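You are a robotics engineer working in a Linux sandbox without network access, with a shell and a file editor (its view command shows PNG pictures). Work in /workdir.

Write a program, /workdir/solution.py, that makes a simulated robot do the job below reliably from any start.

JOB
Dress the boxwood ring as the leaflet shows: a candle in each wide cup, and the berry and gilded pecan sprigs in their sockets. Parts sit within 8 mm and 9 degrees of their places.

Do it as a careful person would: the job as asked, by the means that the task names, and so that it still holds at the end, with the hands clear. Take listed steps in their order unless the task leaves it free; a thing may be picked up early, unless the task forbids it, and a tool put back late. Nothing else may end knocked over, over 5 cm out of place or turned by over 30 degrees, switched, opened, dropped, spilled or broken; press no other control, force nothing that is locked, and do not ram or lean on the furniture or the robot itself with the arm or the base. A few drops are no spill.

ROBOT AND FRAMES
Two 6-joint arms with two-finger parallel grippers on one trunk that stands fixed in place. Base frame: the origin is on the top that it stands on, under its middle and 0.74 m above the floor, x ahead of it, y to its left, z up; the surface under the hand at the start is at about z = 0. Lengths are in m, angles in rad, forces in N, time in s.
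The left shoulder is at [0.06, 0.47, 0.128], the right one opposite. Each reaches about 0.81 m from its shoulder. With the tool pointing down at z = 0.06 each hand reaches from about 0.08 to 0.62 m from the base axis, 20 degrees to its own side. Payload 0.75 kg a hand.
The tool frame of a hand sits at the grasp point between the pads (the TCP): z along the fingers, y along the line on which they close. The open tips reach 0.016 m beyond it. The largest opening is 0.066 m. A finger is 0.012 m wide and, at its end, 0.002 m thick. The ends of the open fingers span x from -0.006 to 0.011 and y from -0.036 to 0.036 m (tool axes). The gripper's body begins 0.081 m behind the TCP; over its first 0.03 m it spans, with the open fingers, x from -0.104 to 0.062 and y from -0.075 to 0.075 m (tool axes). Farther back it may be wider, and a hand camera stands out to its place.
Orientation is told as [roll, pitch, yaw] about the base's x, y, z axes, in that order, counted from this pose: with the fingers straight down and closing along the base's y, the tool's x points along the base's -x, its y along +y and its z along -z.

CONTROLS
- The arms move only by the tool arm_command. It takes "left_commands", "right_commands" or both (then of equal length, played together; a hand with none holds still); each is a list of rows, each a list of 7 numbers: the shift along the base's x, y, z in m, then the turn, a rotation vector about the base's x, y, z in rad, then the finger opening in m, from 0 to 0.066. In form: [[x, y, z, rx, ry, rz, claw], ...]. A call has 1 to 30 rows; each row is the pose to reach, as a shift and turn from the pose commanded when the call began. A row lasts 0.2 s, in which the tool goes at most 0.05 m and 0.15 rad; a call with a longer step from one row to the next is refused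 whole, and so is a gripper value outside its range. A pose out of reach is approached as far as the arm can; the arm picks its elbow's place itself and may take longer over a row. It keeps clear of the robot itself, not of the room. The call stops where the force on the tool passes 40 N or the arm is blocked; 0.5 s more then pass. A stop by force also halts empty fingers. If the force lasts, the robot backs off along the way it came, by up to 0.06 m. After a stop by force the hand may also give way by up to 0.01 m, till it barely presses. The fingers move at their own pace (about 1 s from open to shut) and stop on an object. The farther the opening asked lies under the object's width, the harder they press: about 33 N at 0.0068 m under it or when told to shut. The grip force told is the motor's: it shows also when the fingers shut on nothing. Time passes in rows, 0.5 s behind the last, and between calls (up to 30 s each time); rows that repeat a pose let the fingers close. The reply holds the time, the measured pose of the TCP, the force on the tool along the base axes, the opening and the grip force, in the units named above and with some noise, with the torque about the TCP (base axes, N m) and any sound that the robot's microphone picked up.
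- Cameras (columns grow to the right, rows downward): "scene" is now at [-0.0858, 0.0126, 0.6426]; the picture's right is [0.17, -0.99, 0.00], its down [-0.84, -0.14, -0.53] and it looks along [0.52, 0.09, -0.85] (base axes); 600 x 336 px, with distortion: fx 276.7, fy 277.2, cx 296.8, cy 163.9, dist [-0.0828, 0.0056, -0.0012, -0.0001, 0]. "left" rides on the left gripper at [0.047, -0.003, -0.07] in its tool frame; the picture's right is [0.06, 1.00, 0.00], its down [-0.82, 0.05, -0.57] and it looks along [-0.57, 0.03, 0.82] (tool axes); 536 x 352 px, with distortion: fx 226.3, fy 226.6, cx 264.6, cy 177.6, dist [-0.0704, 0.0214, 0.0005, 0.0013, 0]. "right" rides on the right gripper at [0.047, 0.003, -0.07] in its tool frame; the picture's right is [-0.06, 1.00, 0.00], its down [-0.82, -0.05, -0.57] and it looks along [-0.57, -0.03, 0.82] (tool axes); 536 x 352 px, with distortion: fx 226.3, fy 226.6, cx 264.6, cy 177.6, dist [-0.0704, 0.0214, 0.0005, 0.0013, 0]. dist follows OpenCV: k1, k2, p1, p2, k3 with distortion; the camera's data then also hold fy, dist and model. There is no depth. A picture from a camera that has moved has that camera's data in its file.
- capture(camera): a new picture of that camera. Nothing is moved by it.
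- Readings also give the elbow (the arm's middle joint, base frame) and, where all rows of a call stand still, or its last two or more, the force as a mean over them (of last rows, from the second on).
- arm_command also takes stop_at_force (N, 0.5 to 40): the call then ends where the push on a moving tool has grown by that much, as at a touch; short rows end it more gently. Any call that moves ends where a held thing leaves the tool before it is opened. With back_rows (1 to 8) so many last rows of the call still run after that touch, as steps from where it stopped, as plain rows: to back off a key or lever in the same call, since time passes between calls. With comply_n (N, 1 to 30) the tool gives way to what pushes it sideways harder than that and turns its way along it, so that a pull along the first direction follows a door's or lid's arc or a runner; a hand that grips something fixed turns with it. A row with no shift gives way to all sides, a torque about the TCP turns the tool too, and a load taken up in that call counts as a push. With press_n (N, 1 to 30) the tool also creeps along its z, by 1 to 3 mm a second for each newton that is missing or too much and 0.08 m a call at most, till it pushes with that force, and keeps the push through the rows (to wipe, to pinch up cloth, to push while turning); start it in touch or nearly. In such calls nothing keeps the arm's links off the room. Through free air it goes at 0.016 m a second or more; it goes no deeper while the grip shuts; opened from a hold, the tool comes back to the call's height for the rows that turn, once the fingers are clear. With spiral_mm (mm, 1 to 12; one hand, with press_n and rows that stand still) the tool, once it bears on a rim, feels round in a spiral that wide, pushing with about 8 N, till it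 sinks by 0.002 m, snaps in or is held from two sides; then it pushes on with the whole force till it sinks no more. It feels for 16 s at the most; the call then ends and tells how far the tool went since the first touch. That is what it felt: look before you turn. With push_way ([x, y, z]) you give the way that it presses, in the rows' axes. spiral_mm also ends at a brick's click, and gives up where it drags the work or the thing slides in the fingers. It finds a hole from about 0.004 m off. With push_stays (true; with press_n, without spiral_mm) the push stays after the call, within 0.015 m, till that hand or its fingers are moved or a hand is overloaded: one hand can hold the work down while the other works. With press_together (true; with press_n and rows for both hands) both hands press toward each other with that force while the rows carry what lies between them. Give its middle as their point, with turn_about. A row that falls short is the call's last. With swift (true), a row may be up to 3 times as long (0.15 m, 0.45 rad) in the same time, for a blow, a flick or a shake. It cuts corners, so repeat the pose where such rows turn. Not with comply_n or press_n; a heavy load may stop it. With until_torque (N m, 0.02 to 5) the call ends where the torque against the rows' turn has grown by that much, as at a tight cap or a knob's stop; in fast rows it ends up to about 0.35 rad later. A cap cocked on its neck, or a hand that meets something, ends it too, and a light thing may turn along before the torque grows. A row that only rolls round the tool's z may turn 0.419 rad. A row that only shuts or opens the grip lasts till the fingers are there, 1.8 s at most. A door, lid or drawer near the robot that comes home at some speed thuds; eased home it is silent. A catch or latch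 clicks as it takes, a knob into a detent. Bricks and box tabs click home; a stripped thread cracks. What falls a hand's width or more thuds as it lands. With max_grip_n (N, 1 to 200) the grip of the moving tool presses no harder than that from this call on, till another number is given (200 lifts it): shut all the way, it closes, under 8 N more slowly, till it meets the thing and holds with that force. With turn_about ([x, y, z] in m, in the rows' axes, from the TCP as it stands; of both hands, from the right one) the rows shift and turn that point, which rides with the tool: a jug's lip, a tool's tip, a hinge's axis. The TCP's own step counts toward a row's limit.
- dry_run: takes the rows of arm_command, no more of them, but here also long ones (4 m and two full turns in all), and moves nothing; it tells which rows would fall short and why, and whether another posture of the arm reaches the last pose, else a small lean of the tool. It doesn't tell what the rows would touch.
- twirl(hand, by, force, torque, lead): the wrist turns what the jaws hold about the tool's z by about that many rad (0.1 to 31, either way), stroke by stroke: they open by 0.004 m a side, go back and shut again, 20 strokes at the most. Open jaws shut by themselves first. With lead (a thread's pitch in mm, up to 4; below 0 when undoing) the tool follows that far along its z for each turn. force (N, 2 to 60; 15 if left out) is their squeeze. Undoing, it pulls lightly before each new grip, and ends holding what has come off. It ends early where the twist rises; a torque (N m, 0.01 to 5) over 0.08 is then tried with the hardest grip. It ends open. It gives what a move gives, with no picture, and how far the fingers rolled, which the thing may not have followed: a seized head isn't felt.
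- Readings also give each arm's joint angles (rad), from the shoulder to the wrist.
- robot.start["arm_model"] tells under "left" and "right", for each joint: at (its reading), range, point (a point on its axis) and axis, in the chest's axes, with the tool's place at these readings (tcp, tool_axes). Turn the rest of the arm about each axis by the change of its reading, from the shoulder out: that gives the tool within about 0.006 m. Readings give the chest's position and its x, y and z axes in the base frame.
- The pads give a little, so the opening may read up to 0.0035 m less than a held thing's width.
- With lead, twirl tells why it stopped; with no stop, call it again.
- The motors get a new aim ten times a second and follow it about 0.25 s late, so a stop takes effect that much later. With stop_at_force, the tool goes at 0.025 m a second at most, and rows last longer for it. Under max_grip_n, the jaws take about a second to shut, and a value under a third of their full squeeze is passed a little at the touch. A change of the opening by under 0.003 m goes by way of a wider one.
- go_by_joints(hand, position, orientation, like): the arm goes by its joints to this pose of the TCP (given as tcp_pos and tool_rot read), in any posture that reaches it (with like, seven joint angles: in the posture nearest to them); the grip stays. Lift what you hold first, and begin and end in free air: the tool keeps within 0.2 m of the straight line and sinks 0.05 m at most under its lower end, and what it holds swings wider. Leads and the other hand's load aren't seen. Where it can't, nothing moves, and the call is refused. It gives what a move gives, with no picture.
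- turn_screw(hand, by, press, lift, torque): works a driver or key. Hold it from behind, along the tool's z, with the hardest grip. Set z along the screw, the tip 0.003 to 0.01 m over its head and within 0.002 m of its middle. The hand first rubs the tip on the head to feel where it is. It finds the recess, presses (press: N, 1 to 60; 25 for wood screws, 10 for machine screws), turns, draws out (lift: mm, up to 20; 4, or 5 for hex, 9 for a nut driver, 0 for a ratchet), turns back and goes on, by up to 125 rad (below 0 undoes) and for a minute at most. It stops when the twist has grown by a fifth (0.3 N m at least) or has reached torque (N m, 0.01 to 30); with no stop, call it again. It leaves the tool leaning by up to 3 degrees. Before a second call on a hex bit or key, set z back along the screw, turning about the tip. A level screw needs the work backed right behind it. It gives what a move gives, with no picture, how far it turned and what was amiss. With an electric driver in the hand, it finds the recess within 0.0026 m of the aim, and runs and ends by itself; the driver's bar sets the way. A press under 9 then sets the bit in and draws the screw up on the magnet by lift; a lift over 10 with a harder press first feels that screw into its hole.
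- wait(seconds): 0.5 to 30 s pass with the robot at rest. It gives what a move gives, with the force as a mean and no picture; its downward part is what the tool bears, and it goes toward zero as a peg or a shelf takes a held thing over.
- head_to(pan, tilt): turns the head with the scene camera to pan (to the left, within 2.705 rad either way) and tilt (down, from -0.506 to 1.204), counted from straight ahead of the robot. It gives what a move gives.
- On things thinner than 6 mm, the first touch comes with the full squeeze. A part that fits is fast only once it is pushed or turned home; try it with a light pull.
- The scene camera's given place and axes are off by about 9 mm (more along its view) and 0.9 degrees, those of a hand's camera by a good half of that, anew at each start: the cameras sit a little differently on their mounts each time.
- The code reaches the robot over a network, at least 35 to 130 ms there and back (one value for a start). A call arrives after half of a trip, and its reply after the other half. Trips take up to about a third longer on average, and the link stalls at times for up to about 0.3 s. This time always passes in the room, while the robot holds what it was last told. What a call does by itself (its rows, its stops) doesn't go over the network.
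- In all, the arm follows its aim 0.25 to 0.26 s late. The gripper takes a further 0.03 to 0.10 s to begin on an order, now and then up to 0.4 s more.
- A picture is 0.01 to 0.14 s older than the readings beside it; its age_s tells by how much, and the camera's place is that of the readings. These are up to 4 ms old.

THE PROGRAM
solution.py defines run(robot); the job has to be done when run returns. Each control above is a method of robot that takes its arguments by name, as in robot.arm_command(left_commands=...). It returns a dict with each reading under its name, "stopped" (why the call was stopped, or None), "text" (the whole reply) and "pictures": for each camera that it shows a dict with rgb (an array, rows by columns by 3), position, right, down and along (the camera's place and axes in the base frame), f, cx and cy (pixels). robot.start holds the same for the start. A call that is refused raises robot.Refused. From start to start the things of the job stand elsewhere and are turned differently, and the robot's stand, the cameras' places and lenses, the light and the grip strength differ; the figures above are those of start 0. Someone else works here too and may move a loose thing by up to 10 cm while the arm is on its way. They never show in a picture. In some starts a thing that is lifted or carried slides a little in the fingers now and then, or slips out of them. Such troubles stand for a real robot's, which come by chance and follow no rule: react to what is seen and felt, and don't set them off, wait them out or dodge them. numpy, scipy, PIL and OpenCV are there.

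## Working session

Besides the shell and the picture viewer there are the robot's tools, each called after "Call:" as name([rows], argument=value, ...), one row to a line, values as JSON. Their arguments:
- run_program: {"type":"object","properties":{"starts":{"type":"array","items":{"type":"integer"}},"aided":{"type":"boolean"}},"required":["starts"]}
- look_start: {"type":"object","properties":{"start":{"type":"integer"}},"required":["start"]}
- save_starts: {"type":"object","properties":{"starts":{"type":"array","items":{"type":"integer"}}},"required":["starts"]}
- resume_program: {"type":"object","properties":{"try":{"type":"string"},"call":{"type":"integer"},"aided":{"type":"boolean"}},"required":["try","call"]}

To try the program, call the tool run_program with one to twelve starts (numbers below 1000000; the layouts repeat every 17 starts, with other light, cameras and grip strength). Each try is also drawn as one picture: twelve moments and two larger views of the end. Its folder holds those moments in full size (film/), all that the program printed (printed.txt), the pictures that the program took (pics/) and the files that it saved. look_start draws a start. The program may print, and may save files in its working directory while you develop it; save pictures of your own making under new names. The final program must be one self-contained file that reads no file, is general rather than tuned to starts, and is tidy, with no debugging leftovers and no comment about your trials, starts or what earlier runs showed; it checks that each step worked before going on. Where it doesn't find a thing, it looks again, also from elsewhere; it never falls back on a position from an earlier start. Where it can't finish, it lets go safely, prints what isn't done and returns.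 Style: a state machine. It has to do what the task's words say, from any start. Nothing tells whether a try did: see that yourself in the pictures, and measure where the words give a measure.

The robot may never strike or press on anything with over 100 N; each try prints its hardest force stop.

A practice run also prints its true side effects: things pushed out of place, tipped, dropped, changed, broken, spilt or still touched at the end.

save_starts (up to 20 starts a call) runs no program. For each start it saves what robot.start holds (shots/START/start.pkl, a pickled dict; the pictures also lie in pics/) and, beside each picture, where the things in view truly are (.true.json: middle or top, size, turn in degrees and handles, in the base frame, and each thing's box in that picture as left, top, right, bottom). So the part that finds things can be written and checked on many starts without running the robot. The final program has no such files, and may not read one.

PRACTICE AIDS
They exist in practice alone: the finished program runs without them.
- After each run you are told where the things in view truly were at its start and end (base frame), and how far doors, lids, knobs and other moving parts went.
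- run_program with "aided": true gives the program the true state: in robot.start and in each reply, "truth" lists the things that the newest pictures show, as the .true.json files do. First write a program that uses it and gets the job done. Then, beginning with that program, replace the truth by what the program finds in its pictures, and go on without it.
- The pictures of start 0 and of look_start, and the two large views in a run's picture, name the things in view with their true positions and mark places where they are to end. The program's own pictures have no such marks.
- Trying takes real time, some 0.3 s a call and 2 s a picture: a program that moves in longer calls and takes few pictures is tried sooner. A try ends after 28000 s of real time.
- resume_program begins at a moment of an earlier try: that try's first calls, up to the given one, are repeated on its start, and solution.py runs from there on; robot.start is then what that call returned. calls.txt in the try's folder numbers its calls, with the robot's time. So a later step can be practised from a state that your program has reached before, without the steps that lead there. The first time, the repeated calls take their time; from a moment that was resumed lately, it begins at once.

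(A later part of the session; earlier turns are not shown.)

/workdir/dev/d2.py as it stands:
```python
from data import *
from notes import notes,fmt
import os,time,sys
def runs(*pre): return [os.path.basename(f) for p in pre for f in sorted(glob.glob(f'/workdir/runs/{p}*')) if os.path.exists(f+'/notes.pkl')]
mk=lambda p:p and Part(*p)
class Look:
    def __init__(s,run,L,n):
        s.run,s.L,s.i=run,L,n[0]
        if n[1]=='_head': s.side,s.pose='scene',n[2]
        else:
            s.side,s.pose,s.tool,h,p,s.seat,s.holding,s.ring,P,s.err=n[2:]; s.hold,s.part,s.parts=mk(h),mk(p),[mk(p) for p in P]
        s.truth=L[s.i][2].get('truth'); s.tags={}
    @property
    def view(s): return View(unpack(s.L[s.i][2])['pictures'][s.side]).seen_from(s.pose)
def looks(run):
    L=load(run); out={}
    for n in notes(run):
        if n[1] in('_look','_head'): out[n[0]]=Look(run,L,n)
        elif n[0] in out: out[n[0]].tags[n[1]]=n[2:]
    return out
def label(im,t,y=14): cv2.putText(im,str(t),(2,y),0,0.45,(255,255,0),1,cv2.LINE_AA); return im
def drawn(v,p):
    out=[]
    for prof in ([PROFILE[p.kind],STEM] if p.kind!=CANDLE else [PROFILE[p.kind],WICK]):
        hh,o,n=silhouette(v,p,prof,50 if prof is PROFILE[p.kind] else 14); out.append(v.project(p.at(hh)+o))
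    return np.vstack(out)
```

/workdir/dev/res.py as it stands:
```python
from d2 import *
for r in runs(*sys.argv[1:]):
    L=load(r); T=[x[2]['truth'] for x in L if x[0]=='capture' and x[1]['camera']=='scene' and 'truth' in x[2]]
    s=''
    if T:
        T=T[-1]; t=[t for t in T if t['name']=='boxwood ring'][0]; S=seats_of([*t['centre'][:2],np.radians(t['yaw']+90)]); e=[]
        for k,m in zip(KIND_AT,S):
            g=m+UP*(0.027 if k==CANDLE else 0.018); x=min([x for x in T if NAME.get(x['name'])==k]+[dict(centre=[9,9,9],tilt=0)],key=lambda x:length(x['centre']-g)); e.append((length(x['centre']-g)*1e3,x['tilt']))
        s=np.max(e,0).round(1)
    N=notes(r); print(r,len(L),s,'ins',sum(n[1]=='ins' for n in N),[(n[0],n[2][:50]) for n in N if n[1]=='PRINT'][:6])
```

Call:
run_program(starts=[6,7,9,10,12,14,15,16], aided=true)

```text
start 6: the program ran to its end; ended at 515 s after 276 calls; force stops 0; side effects: none; picture: runs/026_start6/film.png
truly, at the start (base frame, m): boxwood ring middle [0.27, 0.007, 0.023], turned -77.0 degrees; berry sprig middle [0.216, -0.238, 0.046], turned -98.0 degrees; berry sprig middle [0.206, -0.312, 0.046], turned -98.0 degrees; berry sprig middle [0.196, -0.385, 0.046], turned -98.0 degrees; gilded pecan sprig middle [0.289, -0.248, 0.046], turned -98.0 degrees; gilded pecan sprig middle [0.279, -0.322, 0.046], turned -98.0 degrees; gilded pecan sprig middle [0.269, -0.395, 0.046], turned -98.0 degrees; short candle middle [0.122, 0.353, 0.055], turned -61.0 degrees; short candle middle [0.154, 0.293, 0.055], turned -61.0 degrees; short candle middle [0.187, 0.233, 0.055], turned -61.0 degrees; sprig block middle [0.242, -0.317, 0.013], turned -98.0 degrees; candle block middle [0.154, 0.293, 0.013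], turned -61.0 degrees
truly, at the end (base frame, m): boxwood ring middle [0.27, 0.007, 0.023], turned -77.0 degrees; berry sprig middle [0.44, -0.109, 0.019], turned -9.0 degrees; berry sprig middle [0.187, 0.019, 0.064], turned -14.0 degrees; berry sprig middle [0.323, 0.075, 0.064], turned 167.0 degrees; gilded pecan sprig middle [0.291, -0.251, 0.046], turned -98.0 degrees; gilded pecan sprig middle [0.279, -0.322, 0.046], turned -98.0 degrees; gilded pecan sprig middle [0.269, -0.395, 0.046], turned -98.0 degrees; short candle middle [0.122, 0.353, 0.055], turned -61.0 degrees; short candle middle [0.154, 0.293, 0.055], turned -61.0 degrees; short candle middle [0.187, 0.233, 0.055], turned -61.0 degrees; sprig block middle [0.242, -0.317, 0.013], turned -98.0 degrees; candle block middle [0.154, 0.293, 0.013], turned -61.0 degrees
62 carry_over: the berry sprig has slipped out
77 locate: there is no free way to take a berry sprig
130 locate: there is no free way to take a berry sprig
176 locate: there is no free way to take a berry sprig
182 choose: no berry sprig that can be taken is in view
188 choose: no berry sprig that can be taken is in view
194 choose: no berry sprig that can be taken is in view
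206 locate: there is no free way to take a berry sprig
212 choose: no berry sprig that can be taken is in view
218 choose: no berry sprig that can be taken is in view
224 choose: no berry sprig that can be taken is in view
236 locate: there is no free way to take a berry sprig
242 choose: no berry sprig that can be taken is in view
248 choose: no berry sprig that can be taken is in view
254 choose: no berry sprig that can be taken is in view
266 locate: there is no free way to take a berry sprig
272 choose: no berry sprig that can be taken is in view
276 Not done: 1 of 3 seats lack their berry sprig.
276 Not done: 3 of 3 seats lack their gilded pecan sprig.
276 Not done: 3 of 3 seats lack their candle.

start 7: the program ran to its end; ended at 1005 s after 592 calls; force stops 0; side effects: none; picture: runs/026_start7/film.png
truly, at the start (base frame, m): boxwood ring middle [0.239, 0.045, 0.023], turned -80.0 degrees; berry sprig middle [0.261, -0.147, 0.046], turned -88.0 degrees; berry sprig middle [0.263, -0.221, 0.046], turned -88.0 degrees; berry sprig middle [0.266, -0.295, 0.046], turned -88.0 degrees; gilded pecan sprig middle [0.335, -0.144, 0.046], turned -88.0 degrees; gilded pecan sprig middle [0.337, -0.218, 0.046], turned -88.0 degrees; gilded pecan sprig middle [0.34, -0.292, 0.046], turned -88.0 degrees; short candle middle [0.401, 0.38, 0.055], turned -121.0 degrees; short candle middle [0.366, 0.322, 0.055], turned -121.0 degrees; short candle middle [0.33, 0.264, 0.055], turned -121.0 degrees; sprig block middle [0.3, -0.219, 0.013], turned -88.0 degrees; candle ring leaflet middle [0.573, 0.098, 0.133], turned -89.0 degrees; candle block middle [0.366, 0.322, 0.013], turned -121.0 degrees
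truly, at the end (base frame, m): boxwood ring middle [0.239, 0.045, 0.023], turned -80.0 degrees; berry sprig middle [0.268, -0.035, 0.064], turned -81.0 degrees; berry sprig middle [0.295, 0.11, 0.064], turned -70.0 degrees; berry sprig middle [0.156, 0.061, 0.064], turned -53.0 degrees; gilded pecan sprig middle [0.165, 0.003, 0.064], turned 129.0 degrees; gilded pecan sprig middle [0.314, 0.003, 0.064], turned -93.0 degrees; gilded pecan sprig middle [0.241, 0.132, 0.064], turned -95.0 degrees; short candle middle [0.21, -0.035, 0.073], turned -163.0 degrees; short candle middle [0.323, 0.06, 0.073], turned 111.0 degrees; short candle middle [0.185, 0.11, 0.073], turned -90.0 degrees; candle block middle [0.366, 0.322, 0.013], turned -121.0 degrees; sprig block middle [0.301, -0.22, 0.013], turned -88.0 degrees; cracker bridge middle [0.145, -0.69, 0.012], turned -84.0 degrees; candle ring leaflet middle [0.573, 0.098, 0.133], turned -89.0 degrees
268 carry_over: the gilded pecan sprig has slipped out
303 lay_down: the gilded pecan sprig had to be laid down
421 carry_over: the candle has slipped out
465 lay_down: the candle had to be laid down

start 9: the program ran to its end; ended at 983 s after 536 calls; force stops 0; side effects: none; picture: runs/026_start9/film.png
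truly, at the start (base frame, m): boxwood ring middle [0.21, -0.009, 0.023], turned -96.0 degrees; berry sprig middle [0.288, -0.232, 0.046], turned -86.0 degrees; berry sprig middle [0.293, -0.305, 0.046], turned -86.0 degrees; berry sprig middle [0.298, -0.379, 0.046], turned -86.0 degrees; gilded pecan sprig middle [0.361, -0.226, 0.046], turned -86.0 degrees; gilded pecan sprig middle [0.367, -0.3, 0.046], turned -86.0 degrees; gilded pecan sprig middle [0.372, -0.374, 0.046], turned -86.0 degrees; short candle middle [0.336, 0.327, 0.055], turned -71.0 degrees; short candle middle [0.358, 0.263, 0.055], turned -71.0 degrees; short candle middle [0.38, 0.199, 0.055], turned -71.0 degrees; candle ring leaflet middle [0.575, 0.061, 0.133], turned -90.0 degrees; candle block middle [0.358, 0.263, 0.013], turned -71.0 degrees; sprig block middle [0.33, -0.303, 0.013], turned -86.0 degrees
truly, at the end (base frame, m): boxwood ring middle [0.21, -0.009, 0.023], turned -96.0 degrees; berry sprig middle [0.214, -0.096, 0.064], turned -65.0 degrees; berry sprig middle [0.133, 0.029, 0.064], turned -40.0 degrees; berry sprig middle [0.28, 0.036, 0.064], turned -48.0 degrees; gilded pecan sprig middle [0.064, -0.2, 0.029], turned -90.0 degrees; gilded pecan sprig middle [0.237, -0.19, 0.019], turned 138.0 degrees; gilded pecan sprig middle [0.142, 0.315, 0.019], turned 21.0 degrees; short candle middle [0.336, 0.327, 0.055], turned -71.0 degrees; short candle middle [0.358, 0.263, 0.055], turned -71.0 degrees; short candle middle [0.38, 0.199, 0.055], turned -71.0 degrees; sprig block middle [0.329, -0.303, 0.013], turned -86.0 degrees; candle block middle [0.358, 0.263, 0.013], turned -71.0 degrees
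215 insert: the gilded pecan sprig does not go into its seat
235 carry_over: a pose is beyond the right arm's reach
284 verify: the gilded pecan sprig does not stand in its seat
294 inspect: the gilded pecan sprig is not where it was
303 locate: the gilded pecan sprig is out of reach
331 carry_over: the gilded pecan sprig has slipped out
357 carry_over: the gilded pecan sprig has slipped out
367 inspect: the gilded pecan sprig is not where it was
398 approach: the gilded pecan sprig is not where it was
441 lay_down: the gilded pecan sprig had to be laid down
450 inspect: the gilded pecan sprig is not where it was
490 lay_down: the gilded pecan sprig had to be laid down
499 inspect: the gilded pecan sprig is not where it was
532 locate: there is no free way to take a gilded pecan sprig
536 Not done: 3 of 3 seats lack their gilded pecan sprig.
536 Not done: 3 of 3 seats lack their candle.

start 10: the program ran to its end; ended at 1009 s after 755 calls; force stops 1, the hardest at 40 N; side effects: none; picture: runs/026_start10/film.png
truly, at the start (base frame, m): boxwood ring middle [0.195, 0.009, 0.023], turned -91.0 degrees; berry sprig middle [0.112, -0.204, 0.046], turned -87.0 degrees; berry sprig middle [0.116, -0.278, 0.046], turned -87.0 degrees; berry sprig middle [0.12, -0.352, 0.046], turned -87.0 degrees; gilded pecan sprig middle [0.186, -0.2, 0.046], turned -87.0 degrees; gilded pecan sprig middle [0.19, -0.274, 0.046], turned -87.0 degrees; gilded pecan sprig middle [0.194, -0.348, 0.046], turned -87.0 degrees; short candle middle [0.132, 0.365, 0.055], turned -81.0 degrees; short candle middle [0.143, 0.298, 0.055], turned -81.0 degrees; short candle middle [0.154, 0.231, 0.055], turned -81.0 degrees; candle ring leaflet middle [0.461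, -0.065, 0.133], turned -84.0 degrees; sprig block middle [0.153, -0.276, 0.013], turned -87.0 degrees; candle block middle [0.143, 0.298, 0.013], turned -81.0 degrees
truly, at the end (base frame, m): boxwood ring middle [0.195, 0.009, 0.023], turned -91.0 degrees; berry sprig middle [0.263, 0.065, 0.064], turned -89.0 degrees; berry sprig middle [0.115, 0.037, 0.064], turned -6.0 degrees; berry sprig middle [0.208, -0.076, 0.064], turned 70.0 degrees; gilded pecan sprig middle [0.211, 0.093, 0.064], turned -149.0 degrees; gilded pecan sprig middle [0.114, -0.021, 0.064], turned 61.0 degrees; gilded pecan sprig middle [0.261, -0.047, 0.064], turned -162.0 degrees; short candle middle [0.153, 0.083, 0.073], turned 121.0 degrees; short candle middle [0.28, 0.008, 0.073], turned 154.0 degrees; short candle middle [0.151, -0.064, 0.073], turned -116.0 degrees; candle block middle [0.143, 0.301, 0.013], turned -81.0 degrees; sprig block middle [0.152, -0.277, 0.013], turned -87.0 degrees; candle ring leaflet middle [0.461, -0.065, 0.133], turned -84.0 degrees
214 carry_over: the gilded pecan sprig has slipped out
252 approach: the right arm stopped: stopped in row 4 (right hand): the force on the tool passed its limit at 40 N (the readings are from after the stop); the commanded pose is now the measured one
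301 lay_down: the gilded pecan sprig had to be laid down
348 carry_over: a pose is beyond the right arm's reach
368 carry_over: a pose is beyond the right arm's reach

start 12: the program ran to its end; ended at 1025 s after 556 calls; force stops 0; side effects: none; picture: runs/026_start12/film.png
truly, at the start (base frame, m): boxwood ring middle [0.209, -0.008, 0.023], turned -77.0 degrees; berry sprig middle [0.322, -0.21, 0.046], turned -92.0 degrees; berry sprig middle [0.32, -0.284, 0.046], turned -92.0 degrees; berry sprig middle [0.317, -0.358, 0.046], turned -92.0 degrees; gilded pecan sprig middle [0.396, -0.212, 0.046], turned -92.0 degrees; gilded pecan sprig middle [0.394, -0.286, 0.046], turned -92.0 degrees; gilded pecan sprig middle [0.391, -0.36, 0.046], turned -92.0 degrees; short candle middle [0.236, 0.349, 0.055], turned -66.0 degrees; short candle middle [0.264, 0.287, 0.055], turned -66.0 degrees; short candle middle [0.292, 0.225, 0.055], turned -66.0 degrees; sprig block middle [0.357, -0.285, 0.013], turned -92.0 degrees; candle ring leaflet middle [0.559, 0.105, 0.133], turned -87.0 degrees; candle block middle [0.264, 0.287, 0.013], turned -66.0 degrees
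truly, at the end (base frame, m): boxwood ring middle [0.209, -0.009, 0.023], turned -77.0 degrees; berry sprig middle [0.239, -0.086, 0.064], turned -71.0 degrees; berry sprig middle [0.127, 0.002, 0.064], turned -45.0 degrees; berry sprig middle [0.26, 0.057, 0.064], turned -48.0 degrees; gilded pecan sprig middle [0.139, -0.054, 0.064], turned -50.0 degrees; gilded pecan sprig middle [0.207, 0.077, 0.064], turned -91.0 degrees; gilded pecan sprig middle [0.078, 0.21, 0.019], turned 85.0 degrees; short candle middle [0.236, 0.349, 0.055], turned -66.0 degrees; short candle middle [0.264, 0.287, 0.055], turned -66.0 degrees; short candle middle [0.292, 0.225, 0.055], turned -66.0 degrees; sprig block middle [0.357, -0.285, 0.013], turned -92.0 degrees; candle block middle [0.264, 0.287, 0.013], turned -66.0 degrees; candle ring leaflet middle [0.559, 0.105, 0.133], turned -87.0 degrees
110 inspect: the berry sprig is not where it was
171 carry_over: the gilded pecan sprig has slipped out
211 lay_down: the gilded pecan sprig had to be laid down
222 inspect: the gilded pecan sprig is not where it was
232 locate: the gilded pecan sprig is out of reach
318 inspect: the gilded pecan sprig is not where it was
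328 locate: the gilded pecan sprig is out of reach
391 verify: the gilded pecan sprig does not stand in its seat
399 inspect: the gilded pecan sprig is not where it was
464 inspect: the gilded pecan sprig is not where it was
474 locate: the gilded pecan sprig is out of reach
480 choose: no gilded pecan sprig that can be taken is in view
486 choose: no gilded pecan sprig that can be taken is in view
492 choose: no gilded pecan sprig that can be taken is in view
500 locate: the gilded pecan sprig is out of reach
506 choose: no gilded pecan sprig that can be taken is in view
512 choose: no gilded pecan sprig that can be taken is in view
518 choose: no gilded pecan sprig that can be taken is in view
526 locate: the gilded pecan sprig is out of reach
532 choose: no gilded pecan sprig that can be taken is in view
538 choose: no gilded pecan sprig that can be taken is in view
544 choose: no gilded pecan sprig that can be taken is in view
552 locate: the gilded pecan sprig is out of reach
556 Not done: 1 of 3 seats lack their gilded pecan sprig.
556 Not done: 3 of 3 seats lack their candle.

start 14: the program ran to its end; ended at 1026 s after 609 calls; force stops 0; side effects: none; picture: runs/026_start14/film.png
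truly, at the start (base frame, m): boxwood ring middle [0.211, 0.011, 0.023], turned -81.0 degrees; berry sprig middle [0.248, -0.243, 0.046], turned -71.0 degrees; berry sprig middle [0.273, -0.313, 0.046], turned -71.0 degrees; berry sprig middle [0.297, -0.383, 0.046], turned -71.0 degrees; gilded pecan sprig middle [0.318, -0.219, 0.046], turned -71.0 degrees; gilded pecan sprig middle [0.342, -0.289, 0.046], turned -71.0 degrees; gilded pecan sprig middle [0.367, -0.359, 0.046], turned -71.0 degrees; short candle middle [0.319, 0.326, 0.055], turned -127.0 degrees; short candle middle [0.278, 0.272, 0.055], turned -127.0 degrees; short candle middle [0.237, 0.218, 0.055], turned -127.0 degrees; candle ring leaflet middle [0.578, 0.044, 0.133], turned -89.0 degrees; sprig block middle [0.308, -0.301, 0.013], turned -71.0 degrees; candle block middle [0.278, 0.272, 0.013], turned -127.0 degrees
truly, at the end (base frame, m): boxwood ring middle [0.211, 0.011, 0.023], turned -81.0 degrees; berry sprig middle [0.237, -0.071, 0.064], turned -55.0 degrees; berry sprig middle [0.128, 0.027, 0.064], turned -25.0 degrees; berry sprig middle [0.267, 0.074, 0.064], turned -30.0 degrees; gilded pecan sprig middle [0.136, -0.03, 0.064], turned -83.0 degrees; gilded pecan sprig middle [0.21, 0.096, 0.064], turned -62.0 degrees; gilded pecan sprig middle [0.286, -0.034, 0.064], turned 80.0 degrees; short candle middle [0.18, -0.068, 0.073], turned -144.0 degrees; short candle middle [0.295, 0.024, 0.073], turned 175.0 degrees; short candle middle [0.158, 0.077, 0.073], turned -52.0 degrees; sprig block middle [0.307, -0.302, 0.013], turned -71.0 degrees; candle block middle [0.277, 0.273, 0.013], turned -127.0 degrees
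153 carry_over: the gilded pecan sprig has slipped out
167 locate: there is no part where one seemed to be
311 approach: the gilded pecan sprig is not where it was
473 carry_over: the candle has slipped out
482 inspect: the candle is not where it was
531 lay_down: the candle had to be laid down

start 15: the program ran to its end; ended at 670 s after 303 calls; force stops 0; side effects: none; picture: runs/026_start15/film.png
truly, at the start (base frame, m): boxwood ring middle [0.244, 0.041, 0.023], turned -78.0 degrees; berry sprig middle [0.195, -0.153, 0.046], turned -98.0 degrees; berry sprig middle [0.184, -0.226, 0.046], turned -98.0 degrees; berry sprig middle [0.173, -0.299, 0.046], turned -98.0 degrees; gilded pecan sprig middle [0.268, -0.164, 0.046], turned -98.0 degrees; gilded pecan sprig middle [0.257, -0.237, 0.046], turned -98.0 degrees; gilded pecan sprig middle [0.247, -0.31, 0.046], turned -98.0 degrees; short candle middle [0.362, 0.424, 0.055], turned -106.0 degrees; short candle middle [0.344, 0.359, 0.055], turned -106.0 degrees; short candle middle [0.325, 0.294, 0.055], turned -106.0 degrees; candle ring leaflet middle [0.557, 0.074, 0.133], turned -80.0 degrees; sprig block middle [0.221, -0.231, 0.013], turned -98.0 degrees; candle block middle [0.344, 0.359, 0.013], turned -106.0 degrees
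truly, at the end (base frame, m): boxwood ring middle [0.244, 0.041, 0.023], turned -78.0 degrees; berry sprig middle [0.161, 0.053, 0.064], turned -78.0 degrees; berry sprig middle [0.295, 0.107, 0.064], turned -93.0 degrees; berry sprig middle [0.275, -0.038, 0.064], turned -56.0 degrees; gilded pecan sprig middle [0.218, 0.064, 0.024], turned -127.0 degrees; gilded pecan sprig middle [0.257, -0.237, 0.046], turned -98.0 degrees; gilded pecan sprig middle [0.246, -0.31, 0.046], turned -98.0 degrees; short candle middle [0.362, 0.424, 0.055], turned -106.0 degrees; short candle middle [0.344, 0.359, 0.055], turned -106.0 degrees; short candle middle [0.325, 0.294, 0.055], turned -106.0 degrees; candle block middle [0.344, 0.359, 0.013], turned -106.0 degrees; sprig block middle [0.221, -0.231, 0.013], turned -98.0 degrees; cracker bridge middle [0.145, -0.69, 0.012], turned -84.0 degrees; candle ring leaflet middle [0.557, 0.074, 0.133], turned -80.0 degrees
176 carry_over: the gilded pecan sprig has slipped out
191 locate: there is no free way to take a gilded pecan sprig
203 locate: there is no part where one seemed to be
215 locate: there is no part where one seemed to be
221 choose: no gilded pecan sprig that can be taken is in view
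227 choose: no gilded pecan sprig that can be taken is in view
233 choose: no gilded pecan sprig that can be taken is in view
245 locate: there is no free way to take a gilded pecan sprig
257 locate: there is no part where one seemed to be
269 locate: there is no part where one seemed to be
275 choose: no gilded pecan sprig that can be taken is in view
281 choose: no gilded pecan sprig that can be taken is in view
287 choose: no gilded pecan sprig that can be taken is in view
299 locate: there is no free way to take a gilded pecan sprig
303 Not done: 3 of 3 seats lack their gilded pecan sprig.
303 Not done: 3 of 3 seats lack their candle.

start 16: the program ran to its end; ended at 2475 s after 1233 calls; force stops 0; side effects: ring candle on the floor; picture: runs/026_start16/film.png
truly, at the start (base frame, m): boxwood ring middle [0.249, 0.01, 0.023], turned -88.0 degrees; berry sprig middle [0.123, -0.17, 0.046], turned -105.0 degrees; berry sprig middle [0.104, -0.242, 0.046], turned -105.0 degrees; berry sprig middle [0.085, -0.313, 0.046], turned -105.0 degrees; gilded pecan sprig middle [0.195, -0.189, 0.046], turned -105.0 degrees; gilded pecan sprig middle [0.176, -0.261, 0.046], turned -105.0 degrees; gilded pecan sprig middle [0.156, -0.332, 0.046], turned -105.0 degrees; short candle middle [0.292, 0.359, 0.055], turned -121.0 degrees; short candle middle [0.257, 0.301, 0.055], turned -121.0 degrees; short candle middle [0.222, 0.243, 0.055], turned -121.0 degrees; candle ring leaflet middle [0.527, -0.068, 0.133], turned -80.0 degrees; candle block middle [0.257, 0.301, 0.013], turned -121.0 degrees; sprig block middle [0.14, -0.251, 0.013], turned -105.0 degrees
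truly, at the end (base frame, m): boxwood ring middle [0.25, 0.01, 0.023], turned -88.0 degrees; berry sprig middle [0.314, 0.066, 0.064], turned -103.0 degrees; berry sprig middle [0.169, 0.037, 0.064], turned -82.0 degrees; berry sprig middle [0.269, -0.072, 0.064], turned -31.0 degrees; gilded pecan sprig middle [0.262, 0.096, 0.064], turned -156.0 degrees; gilded pecan sprig middle [0.173, -0.02, 0.064], turned 150.0 degrees; gilded pecan sprig middle [0.317, -0.046, 0.064], turned -48.0 degrees; short candle middle [0.276, -0.011, 0.024], turned 97.0 degrees; short candle middle [0.335, 0.012, 0.073], turned -76.0 degrees; short candle middle [-0.118, -0.27, -0.729], turned -141.0 degrees; candle block middle [0.255, 0.302, 0.013], turned -121.0 degrees; sprig block middle [0.14, -0.252, 0.013], turned -105.0 degrees; candle ring leaflet middle [0.527, -0.068, 0.133], turned -80.0 degrees
251 carry_over: the gilded pecan sprig has slipped out
300 lay_down: the gilded pecan sprig had to be laid down
417 carry_over: the candle has slipped out
561 insert: the candle does not go into its seat
642 insert: the candle does not go into its seat
721 insert: the candle does not go into its seat
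796 verify: the candle does not stand in its seat
809 locate: there is no free way to take a candle
855 locate: there is no free way to take a candle
972 insert: the candle does not go into its seat
1035 verify: the candle does not stand in its seat
1042 choose: no candle that can be taken is in view
1048 choose: no candle that can be taken is in view
1097 grasp: the left arm stopped: stopped in row 4 (left hand): the held thing left the tool; the commanded pose is now the measured one
1105 choose: no candle that can be taken is in view
1111 choose: no candle that can be taken is in view
1117 choose: no candle that can be taken is in view
1159 grasp: the left arm stopped: stopped in row 4 (left hand): the held thing left the tool; the commanded pose is now the measured one
1173 locate: there is no free way to take a candle
1179 choose: no candle that can be taken is in view
1185 choose: no candle that can be taken is in view
1227 grasp: the left arm stopped: stopped in row 3 (left hand): the held thing left the tool; the commanded pose is now the measured one
1233 Not done: 2 of 3 seats lack their candle.
```

```bash
cd /workdir/dev; ls; ls parts parts_v2; wc -l parts/* parts_v2/*; cat build.sh; ls /workdir | head -50
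```

```text
ba.pkl
ba0.py
ba1.py
ba2.py
base.py
build.sh
d2.py
data.py
e1.py
e10.py
e11.py
e2.py
e3.py
e4.py
e5.py
e6.py
e7.py
e8.py
e9.py
ed.py
events.py
exp1.py
exp2.py
faults.py
fing.py
fr.py
fr2.py
fr3.py
geo.py
heads.pkl
kin0.py
kin1.py
mk2.py
mkdata.py
ncc.pkl
notes.py
parts
parts_v0
parts_v2
parts_v3
plot.py
probe.py
probe2.py
probe3.py
probe_an.py
replay.py
res.py
ring0.py
ring1.py
ring2.py
ring3.py
ringobs.pkl
ringpose.pkl
sheet.py
show.py
t1.py
t10.py
t11.py
t12.py
t13.py
t14.py
t15.py
t16.py
t17.py
t18.py
t19.py
t2.py
t20.py
t21.py
t22.py
t23.py
t24.py
t25.py
t26.py
t27.py
t28.py
t3.py
t30.py
t31.py
t32.py
t33.py
t34.py
t35.py
t36.py
t4.py
t5.py
t6.py
t7.py
t8.py
t9.py
views.pkl
wall.py
wrap.py
wrap2.py
zone.py
zone2.py
parts:
10_geometry.py
20_arm.py
30_ring.py
40_parts.py
45_seeing.py
47_survey.py
50_plan.py
60_job.py

parts_v2:
10_geometry.py
20_arm.py
30_ring.py
40_parts.py
45_seeing.py
47_survey.py
50_plan.py
60_job.py
   168 parts/10_geometry.py
   248 parts/20_arm.py
   162 parts/30_ring.py
    76 parts/40_parts.py
   187 parts/45_seeing.py
   120 parts/47_survey.py
   184 parts/50_plan.py
   476 parts/60_job.py
   168 parts_v2/10_geometry.py
   244 parts_v2/20_arm.py
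   155 parts_v2/30_ring.py
    61 parts_v2/40_parts.py
   164 parts_v2/45_seeing.py
    87 parts_v2/47_survey.py
   148 parts_v2/50_plan.py
   375 parts_v2/60_job.py
  3023 total
#!/bin/bash
cd /workdir/dev
if [ "$1" = final ]; then cat parts/*.py | grep -v -E '^\s*note\(|# DEV$' > ../solution.py; else cat parts/*.py $2 wrap2.py > ../solution.py; fi
python -m py_compile ../solution.py && wc -l ../solution.py
__pycache__
dev
pics
runs
shots
solution.py
start0
v
```

```bash
cd /workdir/dev; python res.py 026; cat ed.py; cat notes.py
```

```text
026_start10 756 [3.2 6. ] ins 33 [(214, 'carry_over: the gilded pecan sprig has slipped out'), (252, 'approach: the right arm stopped: stopped in row 4 '), (301, 'lay_down: the gilded pecan sprig had to be laid do'), (348, "carry_over: a pose is beyond the right arm's reach"), (368, "carry_over: a pose is beyond the right arm's reach"), (483, 'retake')]
026_start12 557 [333.7   5. ] ins 22 [(110, 'inspect: the berry sprig is not where it was'), (171, 'carry_over: the gilded pecan sprig has slipped out'), (211, 'lay_down: the gilded pecan sprig had to be laid do'), (222, 'inspect: the gilded pecan sprig is not where it wa'), (232, 'locate: the gilded pecan sprig is out of reach'), (281, 'retake')]
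026_start14 610 [2.5 5. ] ins 30 [(153, 'carry_over: the gilded pecan sprig has slipped out'), (167, 'locate: there is no part where one seemed to be'), (259, 'retake'), (311, 'approach: the gilded pecan sprig is not where it w'), (473, 'carry_over: the candle has slipped out'), (482, 'inspect: the candle is not where it was')]
026_start15 304 [351.1 100. ] ins 9 [(176, 'carry_over: the gilded pecan sprig has slipped out'), (191, 'locate: there is no free way to take a gilded peca'), (203, 'locate: there is no part where one seemed to be'), (215, 'locate: there is no part where one seemed to be'), (221, 'choose: no gilded pecan sprig that can be taken is'), (227, 'choose: no gilded pecan sprig that can be taken is')]
026_start16 1234 [ 98.3 114. ] ins 205 [(191, 'retake'), (251, 'carry_over: the gilded pecan sprig has slipped out'), (300, 'lay_down: the gilded pecan sprig had to be laid do'), (417, 'carry_over: the candle has slipped out'), (561, 'insert: the candle does not go into its seat'), (642, 'insert: the candle does not go into its seat')]
026_start6 277 [344.3   7. ] ins 6 [(62, 'carry_over: the berry sprig has slipped out'), (77, 'locate: there is no free way to take a berry sprig'), (130, 'locate: there is no free way to take a berry sprig'), (176, 'locate: there is no free way to take a berry sprig'), (182, 'choose: no berry sprig that can be taken is in vie'), (188, 'choose: no berry sprig that can be taken is in vie')]
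026_start7 593 [2.8 5. ] ins 30 [(79, 'retake'), (268, 'carry_over: the gilded pecan sprig has slipped out'), (303, 'lay_down: the gilded pecan sprig had to be laid do'), (421, 'carry_over: the candle has slipped out'), (465, 'lay_down: the candle had to be laid down')]
026_start9 537 [354. 119.] ins 17 [(215, 'insert: the gilded pecan sprig does not go into it'), (235, "carry_over: a pose is beyond the right arm's reach"), (284, 'verify: the gilded pecan sprig does not stand in i'), (294, 'inspect: the gilded pecan sprig is not where it wa'), (303, 'locate: the gilded pecan sprig is out of reach'), (331, 'carry_over: the gilded pecan sprig has slipped out')]
def sub(f,a,b):
    f=f if '.py' in f else __import__('glob').glob(f'/workdir/dev/parts/{f}*')[0]
    s=open(f).read(); assert s.count(a)==1,(f,a,s.count(a)); open(f,'w').write(s.replace(a,b))
def cut(f,a,b,new):
    f=f if '.py' in f else __import__('glob').glob(f'/workdir/dev/parts/{f}*')[0]
    s=open(f).read(); i=s.index(a); j=s.index(b,i) if b else len(s); open(f,'w').write(s[:i]+new+s[j:])
import sys,pickle,glob,numpy as np
def fmt(x):
    if isinstance(x,np.ndarray): return '['+' '.join(f'{v:.2f}' if abs(x).max()<1.3 else f'{v:.1f}' for v in x.ravel())+']'
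    if isinstance(x,float): return f'{x:.3g}'
    return str(x)
def notes(run): return pickle.load(open(f'/workdir/runs/{run}/notes.pkl','rb'))
if __name__=='__main__':
    lo,hi=(int(sys.argv[2]),int(sys.argv[3])) if len(sys.argv)>3 else (0,1e9)
    for n in notes(sys.argv[1]):
        if n[1][0]!='_' and lo<=n[0]<=hi and (len(sys.argv)<5 or n[1].split()[0] in sys.argv[4].split(",")): print(*map(fmt,n))
```

```bash
cd /workdir/dev; cat parts/10_geometry.py parts/20_arm.py
```

```text
"""Dress the boxwood ring as its leaflet shows: berries, then pecans, then candles."""
import copy
import itertools
import re

import cv2
import numpy as np
from scipy import ndimage
from scipy.spatial.transform import Rotation

# ---------------------------------------------------------------- geometry

UP, LEVEL = np.array([0.0, 0.0, 1.0]), np.eye(3)[:2]
FINGERS_DOWN = np.diag([-1.0, 1.0, -1.0])


def turn(vector):
    return cv2.Rodrigues(np.asarray(vector, float))[0]


def turn_vector(matrix):
    return Rotation.from_matrix(matrix).as_rotvec()


def frame(position=(0, 0, 0), axes=np.eye(3)):
    pose = np.eye(4)
    pose[:3, :3], pose[:3, 3] = axes, position
    return pose


def nudge(six):
    """The pose of a shift and a rotation vector."""
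    return frame(six[:3], turn(six[3:]))


def inverse(pose):
    return frame(-pose[:3, :3].T @ pose[:3, 3], pose[:3, :3].T)


def carry(pose, points):
    return np.asarray(points) @ pose[:3, :3].T + pose[:3, 3]


def length(vectors):
    return np.linalg.norm(vectors, axis=-1)


def unit(vectors):
    return vectors / np.maximum(length(vectors), 1e-12)[..., None]


def heading(angles):
    """Level unit vectors at these angles from the base's x."""
    angles = np.asarray(angles, float)
    return np.stack([np.cos(angles), np.sin(angles), np.zeros_like(angles)], -1)


def bearing(vector):
    return np.arctan2(vector[1], vector[0])


def level_grid(xs, ys, height):
    return np.stack(np.broadcast_arrays(xs[:, None], ys, height), -1)


def leaning(azimuth, lean):
    """Tool axes with the fingers swung from straight down toward an azimuth."""
    return turn(UP * azimuth) @ turn([0, -lean, 0]) @ FINGERS_DOWN


def poses_between(start, end, stride, angle):
    """Even steps along the straight way to a pose, none of them longer than the stride or the angle."""
    shift, spin = end[:3, 3] - start[:3, 3], turn_vector(end[:3, :3] @ start[:3, :3].T)
    shares = np.linspace(0, 1, int(max(length(shift) / stride, length(spin) / angle)) + 2)[1:]
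    return [frame(start[:3, 3] + shift * share, turn(spin * share) @ start[:3, :3]) for share in shares]


def robust_fit(residuals, size, rounds=8):
    """Gauss-Newton from zero with a unit prior; gives the solution and its covariance."""
    z = np.zeros(size)
    for step in range(rounds):
        r = residuals(z)
        jacobian = np.column_stack([(residuals(z + d) - r) / 1e-4 for d in np.eye(size) * 1e-4])
        scale = max(2.0, 2.0 * np.median(np.abs(r)), 30.0 / 3 ** step)
        weighted = jacobian.T / (1 + (r / scale) ** 2)
        covariance = np.linalg.inv(np.eye(size) + weighted @ jacobian)
        change = covariance @ (z + weighted @ r)
        z = z - change
        if step > 2 and np.abs(change).max() < 2e-3:
            break
    return z, covariance


class View:
    """A picture with its lens and the pose from which it was taken."""

    def __init__(self, picture):
        self.rgb = np.asarray(picture["rgb"], np.float32)
        axes = np.column_stack([picture["right"], picture["down"], picture["along"]])
        self.pose = frame(picture["position"], Rotation.from_matrix(axes).as_matrix())
        self.focal = np.array([picture["f"], picture.get("fy", picture["f"])])
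        self.centre = np.array([picture["cx"], picture["cy"]])
        self.lens = np.array(picture.get("dist", np.zeros(5)), float)

    def seen_from(self, pose):
        view = copy.copy(self)
        view.pose = pose
        return view

    @property
    def eye(self):
        return self.pose[:3, 3]

    def distort(self, xy):
        k1, k2, p1, p2, k3 = self.lens
        x, y = xy[..., 0], xy[..., 1]
        r = np.minimum(x * x + y * y, 3.0)
        gain = 1 + r * (k1 + r * (k2 + r * k3))
        return np.stack([x * gain + 2 * p1 * x * y + p2 * (r + 2 * x * x),
                         y * gain + p1 * (r + 2 * y * y) + 2 * p2 * x * y], -1)

    def project(self, points):
        local = (np.asarray(points) - self.eye) @ self.pose[:3, :3]
        flat = np.clip(local[..., :2] / np.maximum(local[..., 2:], 1e-4), -8, 8)
        return self.distort(flat) * self.focal + self.centre

    def rays(self, pixels):
        seen = (np.asarray(pixels, float) - self.centre) / self.focal
        flat = seen
        for _ in range(12):
            flat = flat + seen - self.distort(flat)
        return unit(np.concatenate([flat, np.ones_like(flat[..., :1])], -1)) @ self.pose[:3, :3].T

    def on_level(self, pixels, height):
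        rays = self.rays(pixels)
        return self.eye + rays * ((height - self.eye[2]) / np.minimum(rays[..., 2:], -1e-3))

    def shows(self, pixels, margin=2):
        size = np.array(self.rgb.shape[1::-1])
        return ((pixels >= margin) & (pixels <= size - 1 - margin)).all(-1)


def sample(image, pixels):
    """The image at sub-pixel places of any array shape."""
    pixels = np.asarray(pixels, np.float32)
    flat = pixels.reshape(-1, 2)
    grid = np.concatenate([flat, np.zeros((-len(flat) % 512 or 512, 2), np.float32)]).reshape(-1, 512, 2)
    values = cv2.remap(image, grid, None, cv2.INTER_LINEAR, borderMode=cv2.BORDER_REPLICATE)
    return values.reshape((-1,) + image.shape[2:])[:len(flat)].reshape(pixels.shape[:-1] + image.shape[2:])


def outline_normals(view, points, tangents):
    """Pixels of outline points and the picture's normals to the outline there."""
    pixels = view.project(points)
    along = unit(view.project(points + tangents * 1e-4) - pixels)
    return pixels, np.stack([-along[..., 1], along[..., 0]], -1)


def steepest_rise(image, pixels, normals, reach):
    """Where the image rises most along each normal, and by how much per pixel."""
    steps = np.arange(-reach, reach + 0.01, 0.2)
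    profile = sample(image, pixels[:, None] + normals[:, None] * steps[:, None])
    slope = ndimage.gaussian_filter1d(profile, 3.5, axis=1, order=1) / 0.2
    best = slope.argmax(1)
    inner = (best > 2) & (best < len(steps) - 3)
    return pixels + normals * steps[best][:, None], slope.max(1) * inner


# ---------------------------------------------------------------- the arms

LINKS = np.array([(0, 0, 0), (0.05955, 0, 0.3), (0, 0, 0.2), (0, 0, 0.1), (0, 0, 0.1048), (0, 0, 0.095)])
JOINT_LOW = np.array([-3.0, -1.7, 0.3, -3.0, 0.16, -3.04])
JOINT_HIGH = np.array([3.0, 1.2, 3.0, 3.0, 2.17, 3.04])
OPEN = 0.066
LEEWAYS = np.arange(-0.01, 0.005, 0.002)
PLAY = np.radians([0.05, 0.05, 0.08, 0.35, 0.2, 0.25])


class Setback(Exception):
    """A step did not work out as it should."""


class Belief:
    """A joint Gaussian estimate of the calibration and of where things stand."""

    def __init__(self):
        self.mean, self.cov, self.slots = np.zeros(0), np.zeros((0, 0)), {}

    def __getitem__(self, name):
        return self.mean[self.slots[name]]

    def assume(self, name, value, spread):
        """Sets a quantity anew, unrelated to all others."""
        if name not in self.slots:
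            self.slots[name] = np.arange(len(spread)) + len(self.mean)
            self.mean = np.pad(self.mean, (0, len(spread)))
            self.cov = np.pad(self.cov, (0, len(spread)))
        self.fade(name, 0.0, spread)
        self.mean[self.slots[name]] = value

    def loosen(self, name, spread):
        self.cov[self.slots[name], self.slots[name]] += np.square(spread)

    def fade(self, name, keep, spread):
        slot = self.slots[name]
        self.mean[slot] *= keep
        self.cov[slot, :] *= keep
        self.cov[:, slot] *= keep
        self.cov[slot, slot] += (1 - keep ** 2) * np.square(spread)

    def given(self, names, residuals):
        """The belief after a measurement, stated as residuals that depend on the named slots."""
        slot = np.concatenate([self.slots[name] for name in names])
        root = np.linalg.cholesky(self.cov[np.ix_(slot, slot)] + 1e-14 * np.eye(len(slot)))
        gain = np.linalg.solve(root, self.cov[slot]).T
        after = copy.copy(self)

        def trial(z):
            after.mean = self.mean + gain @ z
            return residuals(after)

        z, spread = robust_fit(trial, len(slot))
        after.mean = self.mean + gain @ z
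        after.cov = self.cov - gain @ (np.eye(len(slot)) - spread) @ gain.T
        return after, float(length(z))

    def adopt(self, other):
        self.mean, self.cov = other.mean, other.cov


class Arm:
    """One arm: its kinematics, its calibration and moves that allow for its joints' friction."""

    def __init__(self, robot, side, belief):
        self.robot, self.side, self.belief = robot, side, belief
        self.sign = -1 if side == "left" else 1
        self.shoulder = np.add(robot.start["arm_model"][side]["point"][1], robot.start["chest position"])
        self.axes = np.array([(0, 0, self.sign), (0, 1, 0), (0, 1, 0), (0, 0, self.sign), (0, 1, 0),
                              (0, 0, self.sign)], float)
        self.slots = [side + " zeros", side + " play", side + " mount"]
        self.forget_errors()
        belief.assume(self.slots[2], 0, [0.004] * 3 + [0.007] * 3)
        self.q = np.zeros(6)
        self.read(robot.start)
        self.lens = View(robot.start["pictures"][side])
        self.mount = inverse(self.told) @ self.lens.pose
        self.claw, self.lag, self.fell_short = OPEN, np.zeros((2, 6)), False
        self.aim = self.aim_for(self.q)

    def forget_errors(self):
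        self.belief.assume(self.slots[0], 0, np.radians([1.3, 1.0, 1.2, 2.5, 2.5, 2.5]))
        self.belief.assume(self.slots[1], 0, PLAY)

    def read(self, reply):
        angles = reply[self.side + "_tool_rot"]
        self.told = frame(reply[self.side + "_tcp_pos"],
                          Rotation.from_euler("xyz", angles).as_matrix() @ FINGERS_DOWN)
        self.width = reply[self.side + "_width"]
        self.force = np.array(reply[self.side + "_ft_force"])
        coarse, fine = np.delete(reply[self.side + "_joint angles"], 2), self.backward(self.told)
        q = fine if fine is not None and np.abs(fine - coarse).max() < 0.05 else coarse
        self.belief.fade(self.slots[1], 0.97 * np.exp(-np.abs(q - self.q).sum() / 0.6), PLAY)
        self.q = q

    def chain(self, q):
        """The places of the six joints and the pose of the tool."""
        place, axes, places = self.shoulder, np.eye(3), []
        for axis, link, angle in zip(self.axes, LINKS, q):
            places.append(place)
            axes = axes @ turn(axis * angle)
            place = place + axes @ link
        return np.array(places), frame(place, axes)

    def forward(self, q):
        return self.chain(q)[1]

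    def backward(self, pose):
        """Joint angles (elbow up) for a pose of the tool, or None beyond the reach."""
        wrist = pose[:3, 3] - pose[:3, 2] * LINKS[4:, 2].sum() - self.shoulder
        upper, fore, span = length(LINKS[1]), LINKS[2:4, 2].sum(), length(wrist)
        if not 0.02 < span < upper + fore:
            return None
        crank, swing = np.arctan2(LINKS[1, 0], LINKS[1, 2]), np.arctan2(wrist[1], wrist[0])
        lift = (np.arctan2(length(wrist[:2]), wrist[2]) - crank
                - np.arccos((upper ** 2 + span ** 2 - fore ** 2) / (2 * upper * span)))
        bend = np.pi + crank - np.arccos((upper ** 2 + fore ** 2 - span ** 2) / (2 * upper * fore))
        m = (turn(UP * swing) @ turn([0, lift + bend, 0])).T @ pose[:3, :3]
        return np.array([swing * self.sign, lift, bend, np.arctan2(m[1, 2], m[0, 2]) * self.sign,
                         np.arccos(np.clip(m[2, 2], -1, 1)), np.arctan2(m[2, 1], -m[2, 0]) * self.sign])

    def error(self, belief=None):
        """True joint angles less the told ones."""
        belief = belief or self.belief
        return belief[self.slots[0]] + belief[self.slots[1]]

    def tool(self, belief=None):
        """The true pose of the tool."""
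        return self.forward(self.q + self.error(belief))

    def camera_in_tool(self, belief=None):
        error = (belief or self.belief)[self.slots[2]]
        return frame(self.mount[:3, 3] + error[:3], turn(error[3:]) @ self.mount[:3, :3])

    def camera(self, belief=None):
        return self.tool(belief) @ self.camera_in_tool(belief)

    def look(self):
        return View(self.robot.capture(camera=self.side)["pictures"][self.side]).seen_from(self.camera())

    def viewpoint(self, spot, azimuth, lean, distance, slant=0.26):
        """The tool's pose at which its camera sees a spot from a distance, at a slant from the fingers' way."""
        away = distance * np.array([np.sin(slant), 0, -np.cos(slant)])
        return frame(spot, leaning(azimuth, lean)) @ frame(away - self.mount[:3, 3])

    def joints_for(self, pose, spare=0.0):
        """Told joint angles at which the tool truly has this pose, or None."""
        q = self.backward(pose)
        if q is None:
            return None
        q = q - self.error()
        return q if (q > JOINT_LOW + spare).all() and (q < JOINT_HIGH - spare).all() else None

    def friction_band(self, q):
        """How far each joint rests beyond its aim after a move up, and after a move down."""
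        places, pose = self.chain(q)
        out = heading(q[0] * self.sign)
        shoulder, elbow = (places[3] - places[1]) @ out, (places[5] - places[2]) @ out
        wrist = (pose[:3, 3] - places[4]) @ out
        middle = np.array([0, 0.9 + 54 * shoulder, 31 * elbow, 0, 50 * wrist - 1.5, 0])
        half = np.array([4, 2.3 + 29 * abs(shoulder), 2 + 20 * abs(elbow), 2.3, 2, 3.3])
        return np.array([middle - half, middle + half]) * 1e-3

    def aim_for(self, q, way=0):
        """The pose to command, so that joints which go this way come to rest at these angles."""
        low, high = self.friction_band(q) + self.lag
        return self.forward(q - (low + high) / 2 - way * (low - high) / 2)

    def rows_for(self, aims):
        """Poses as rows, with rotation vectors that run on smoothly past half a turn."""
        rows, last = [], np.zeros(3)
        for aim in aims:
            spin = turn_vector(aim[:3, :3] @ self.aim[:3, :3].T)
            last = min(spin, spin - 2 * np.pi * unit(spin), key=lambda each: length(each - last))
            rows.append([*(aim[:3, 3] - self.aim[:3, 3]).tolist(), *last.tolist(), self.claw])
        return {self.side + "_commands": rows}

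    def play_rows(self, aims, **options):
        for first in range(0, len(aims), 30):
            batch = aims[first:first + 30]
            reply = self.robot.arm_command(**self.rows_for(batch), **options)
            self.read(reply)
            self.aim = batch[-1]
            if reply["stopped"]:
                self.aim = self.told
                raise Setback(f"the {self.side} arm stopped: {reply['stopped']}")
            self.fell_short = "out of reach" in reply["text"] and length((self.told - self.aim)[:3, 3]) > 0.002
            if self.fell_short:
                self.aim = self.aim_for(self.q)
                return

    def leeway(self, start, end):
        """How far the controller would let the tool go on, down and toward the arm's base, after a way."""
        inward = (self.shoulder - end[:3, 3]) * [1, 1, 0]
        aims = [self.forward(q) for q in np.linspace(self.q, self.joints_for(start), 8)]
        aims += [frame(step * (unit(inward) - UP)) @ self.aim_for(self.joints_for(end)) for step in LEEWAYS]
        short = re.search(r"\(row (\d+):", self.robot.dry_run(**self.rows_for(aims))["text"])
        return LEEWAYS[-1] if not short else LEEWAYS[max(int(short[1]) - 9, 0)] - 0.002

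    def follow(self, path, stride=0.04, **options):
        """Goes through joint angles, each joint's aim led by its friction; tells which way each went last."""
        last, aims = self.q, [self.aim]
        for q in path:
            way = np.where(np.abs(q - last) > 0.001, np.sign(q - last), 0)
            start, end = self.forward(last), self.forward(q)
            count = max(length(end[:3, 3] - start[:3, 3]) / stride, np.abs(q - last).max() / (3.5 * stride))
            for between in np.linspace(last, q, int(count) + 2)[1:]:
                aims += poses_between(aims[-1], self.aim_for(between, way), 0.045, 0.14)
            last = q
        self.play_rows(aims[1:], **options)
        return way

    def glide(self, pose, stride=0.015, **options):
        """Moves the tool along the straight way to a pose."""
        path = [self.joints_for(step) for step in poses_between(self.tool(), pose, 0.02, 0.1)]
        if path[-1] is None:
            raise Setback(f"a pose is beyond the {self.side} arm's reach")
        return self.follow([q for q in path if q is not None], stride, **options)

    def miss(self, pose, point=(0, 0, 0)):
        """How far a point of the tool is from where this pose has it."""
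        return carry(self.tool(), point) - carry(pose, point)

    def settle(self, pose, point=(0, 0, 0), tolerance=0.001):
        """Repeats the move to a pose, learning the joints' lag, till a point of the tool is near enough."""
        for _ in range(6):
            if length(self.miss(pose, point)) < tolerance:
                break
            goal = self.joints_for(pose)
            way = self.glide(pose)
            if self.fell_short:
                break
            self.lag += (way == [[1], [-1]]) * 0.25 * np.clip(self.q - goal, -0.006, 0.006)
            self.lag = np.clip(self.lag, -0.02, 0.02)

    def reset_aim(self):
        """Gives the controller an absolute aim, from which the relative rows count again."""
        aim, angles = self.told, Rotation.from_matrix(self.told[:3, :3] @ FINGERS_DOWN).as_euler("xyz")
        self.read(self.robot.go_by_joints(hand=self.side, position=aim[:3, 3].tolist(), orientation=angles.tolist(),
                                          like=np.insert(self.q, 2, 0).tolist()))
        self.aim = aim

    def grip(self, width):
        if width != self.claw:
            self.claw = float(width)
            self.play_rows([self.aim] * 2)
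```

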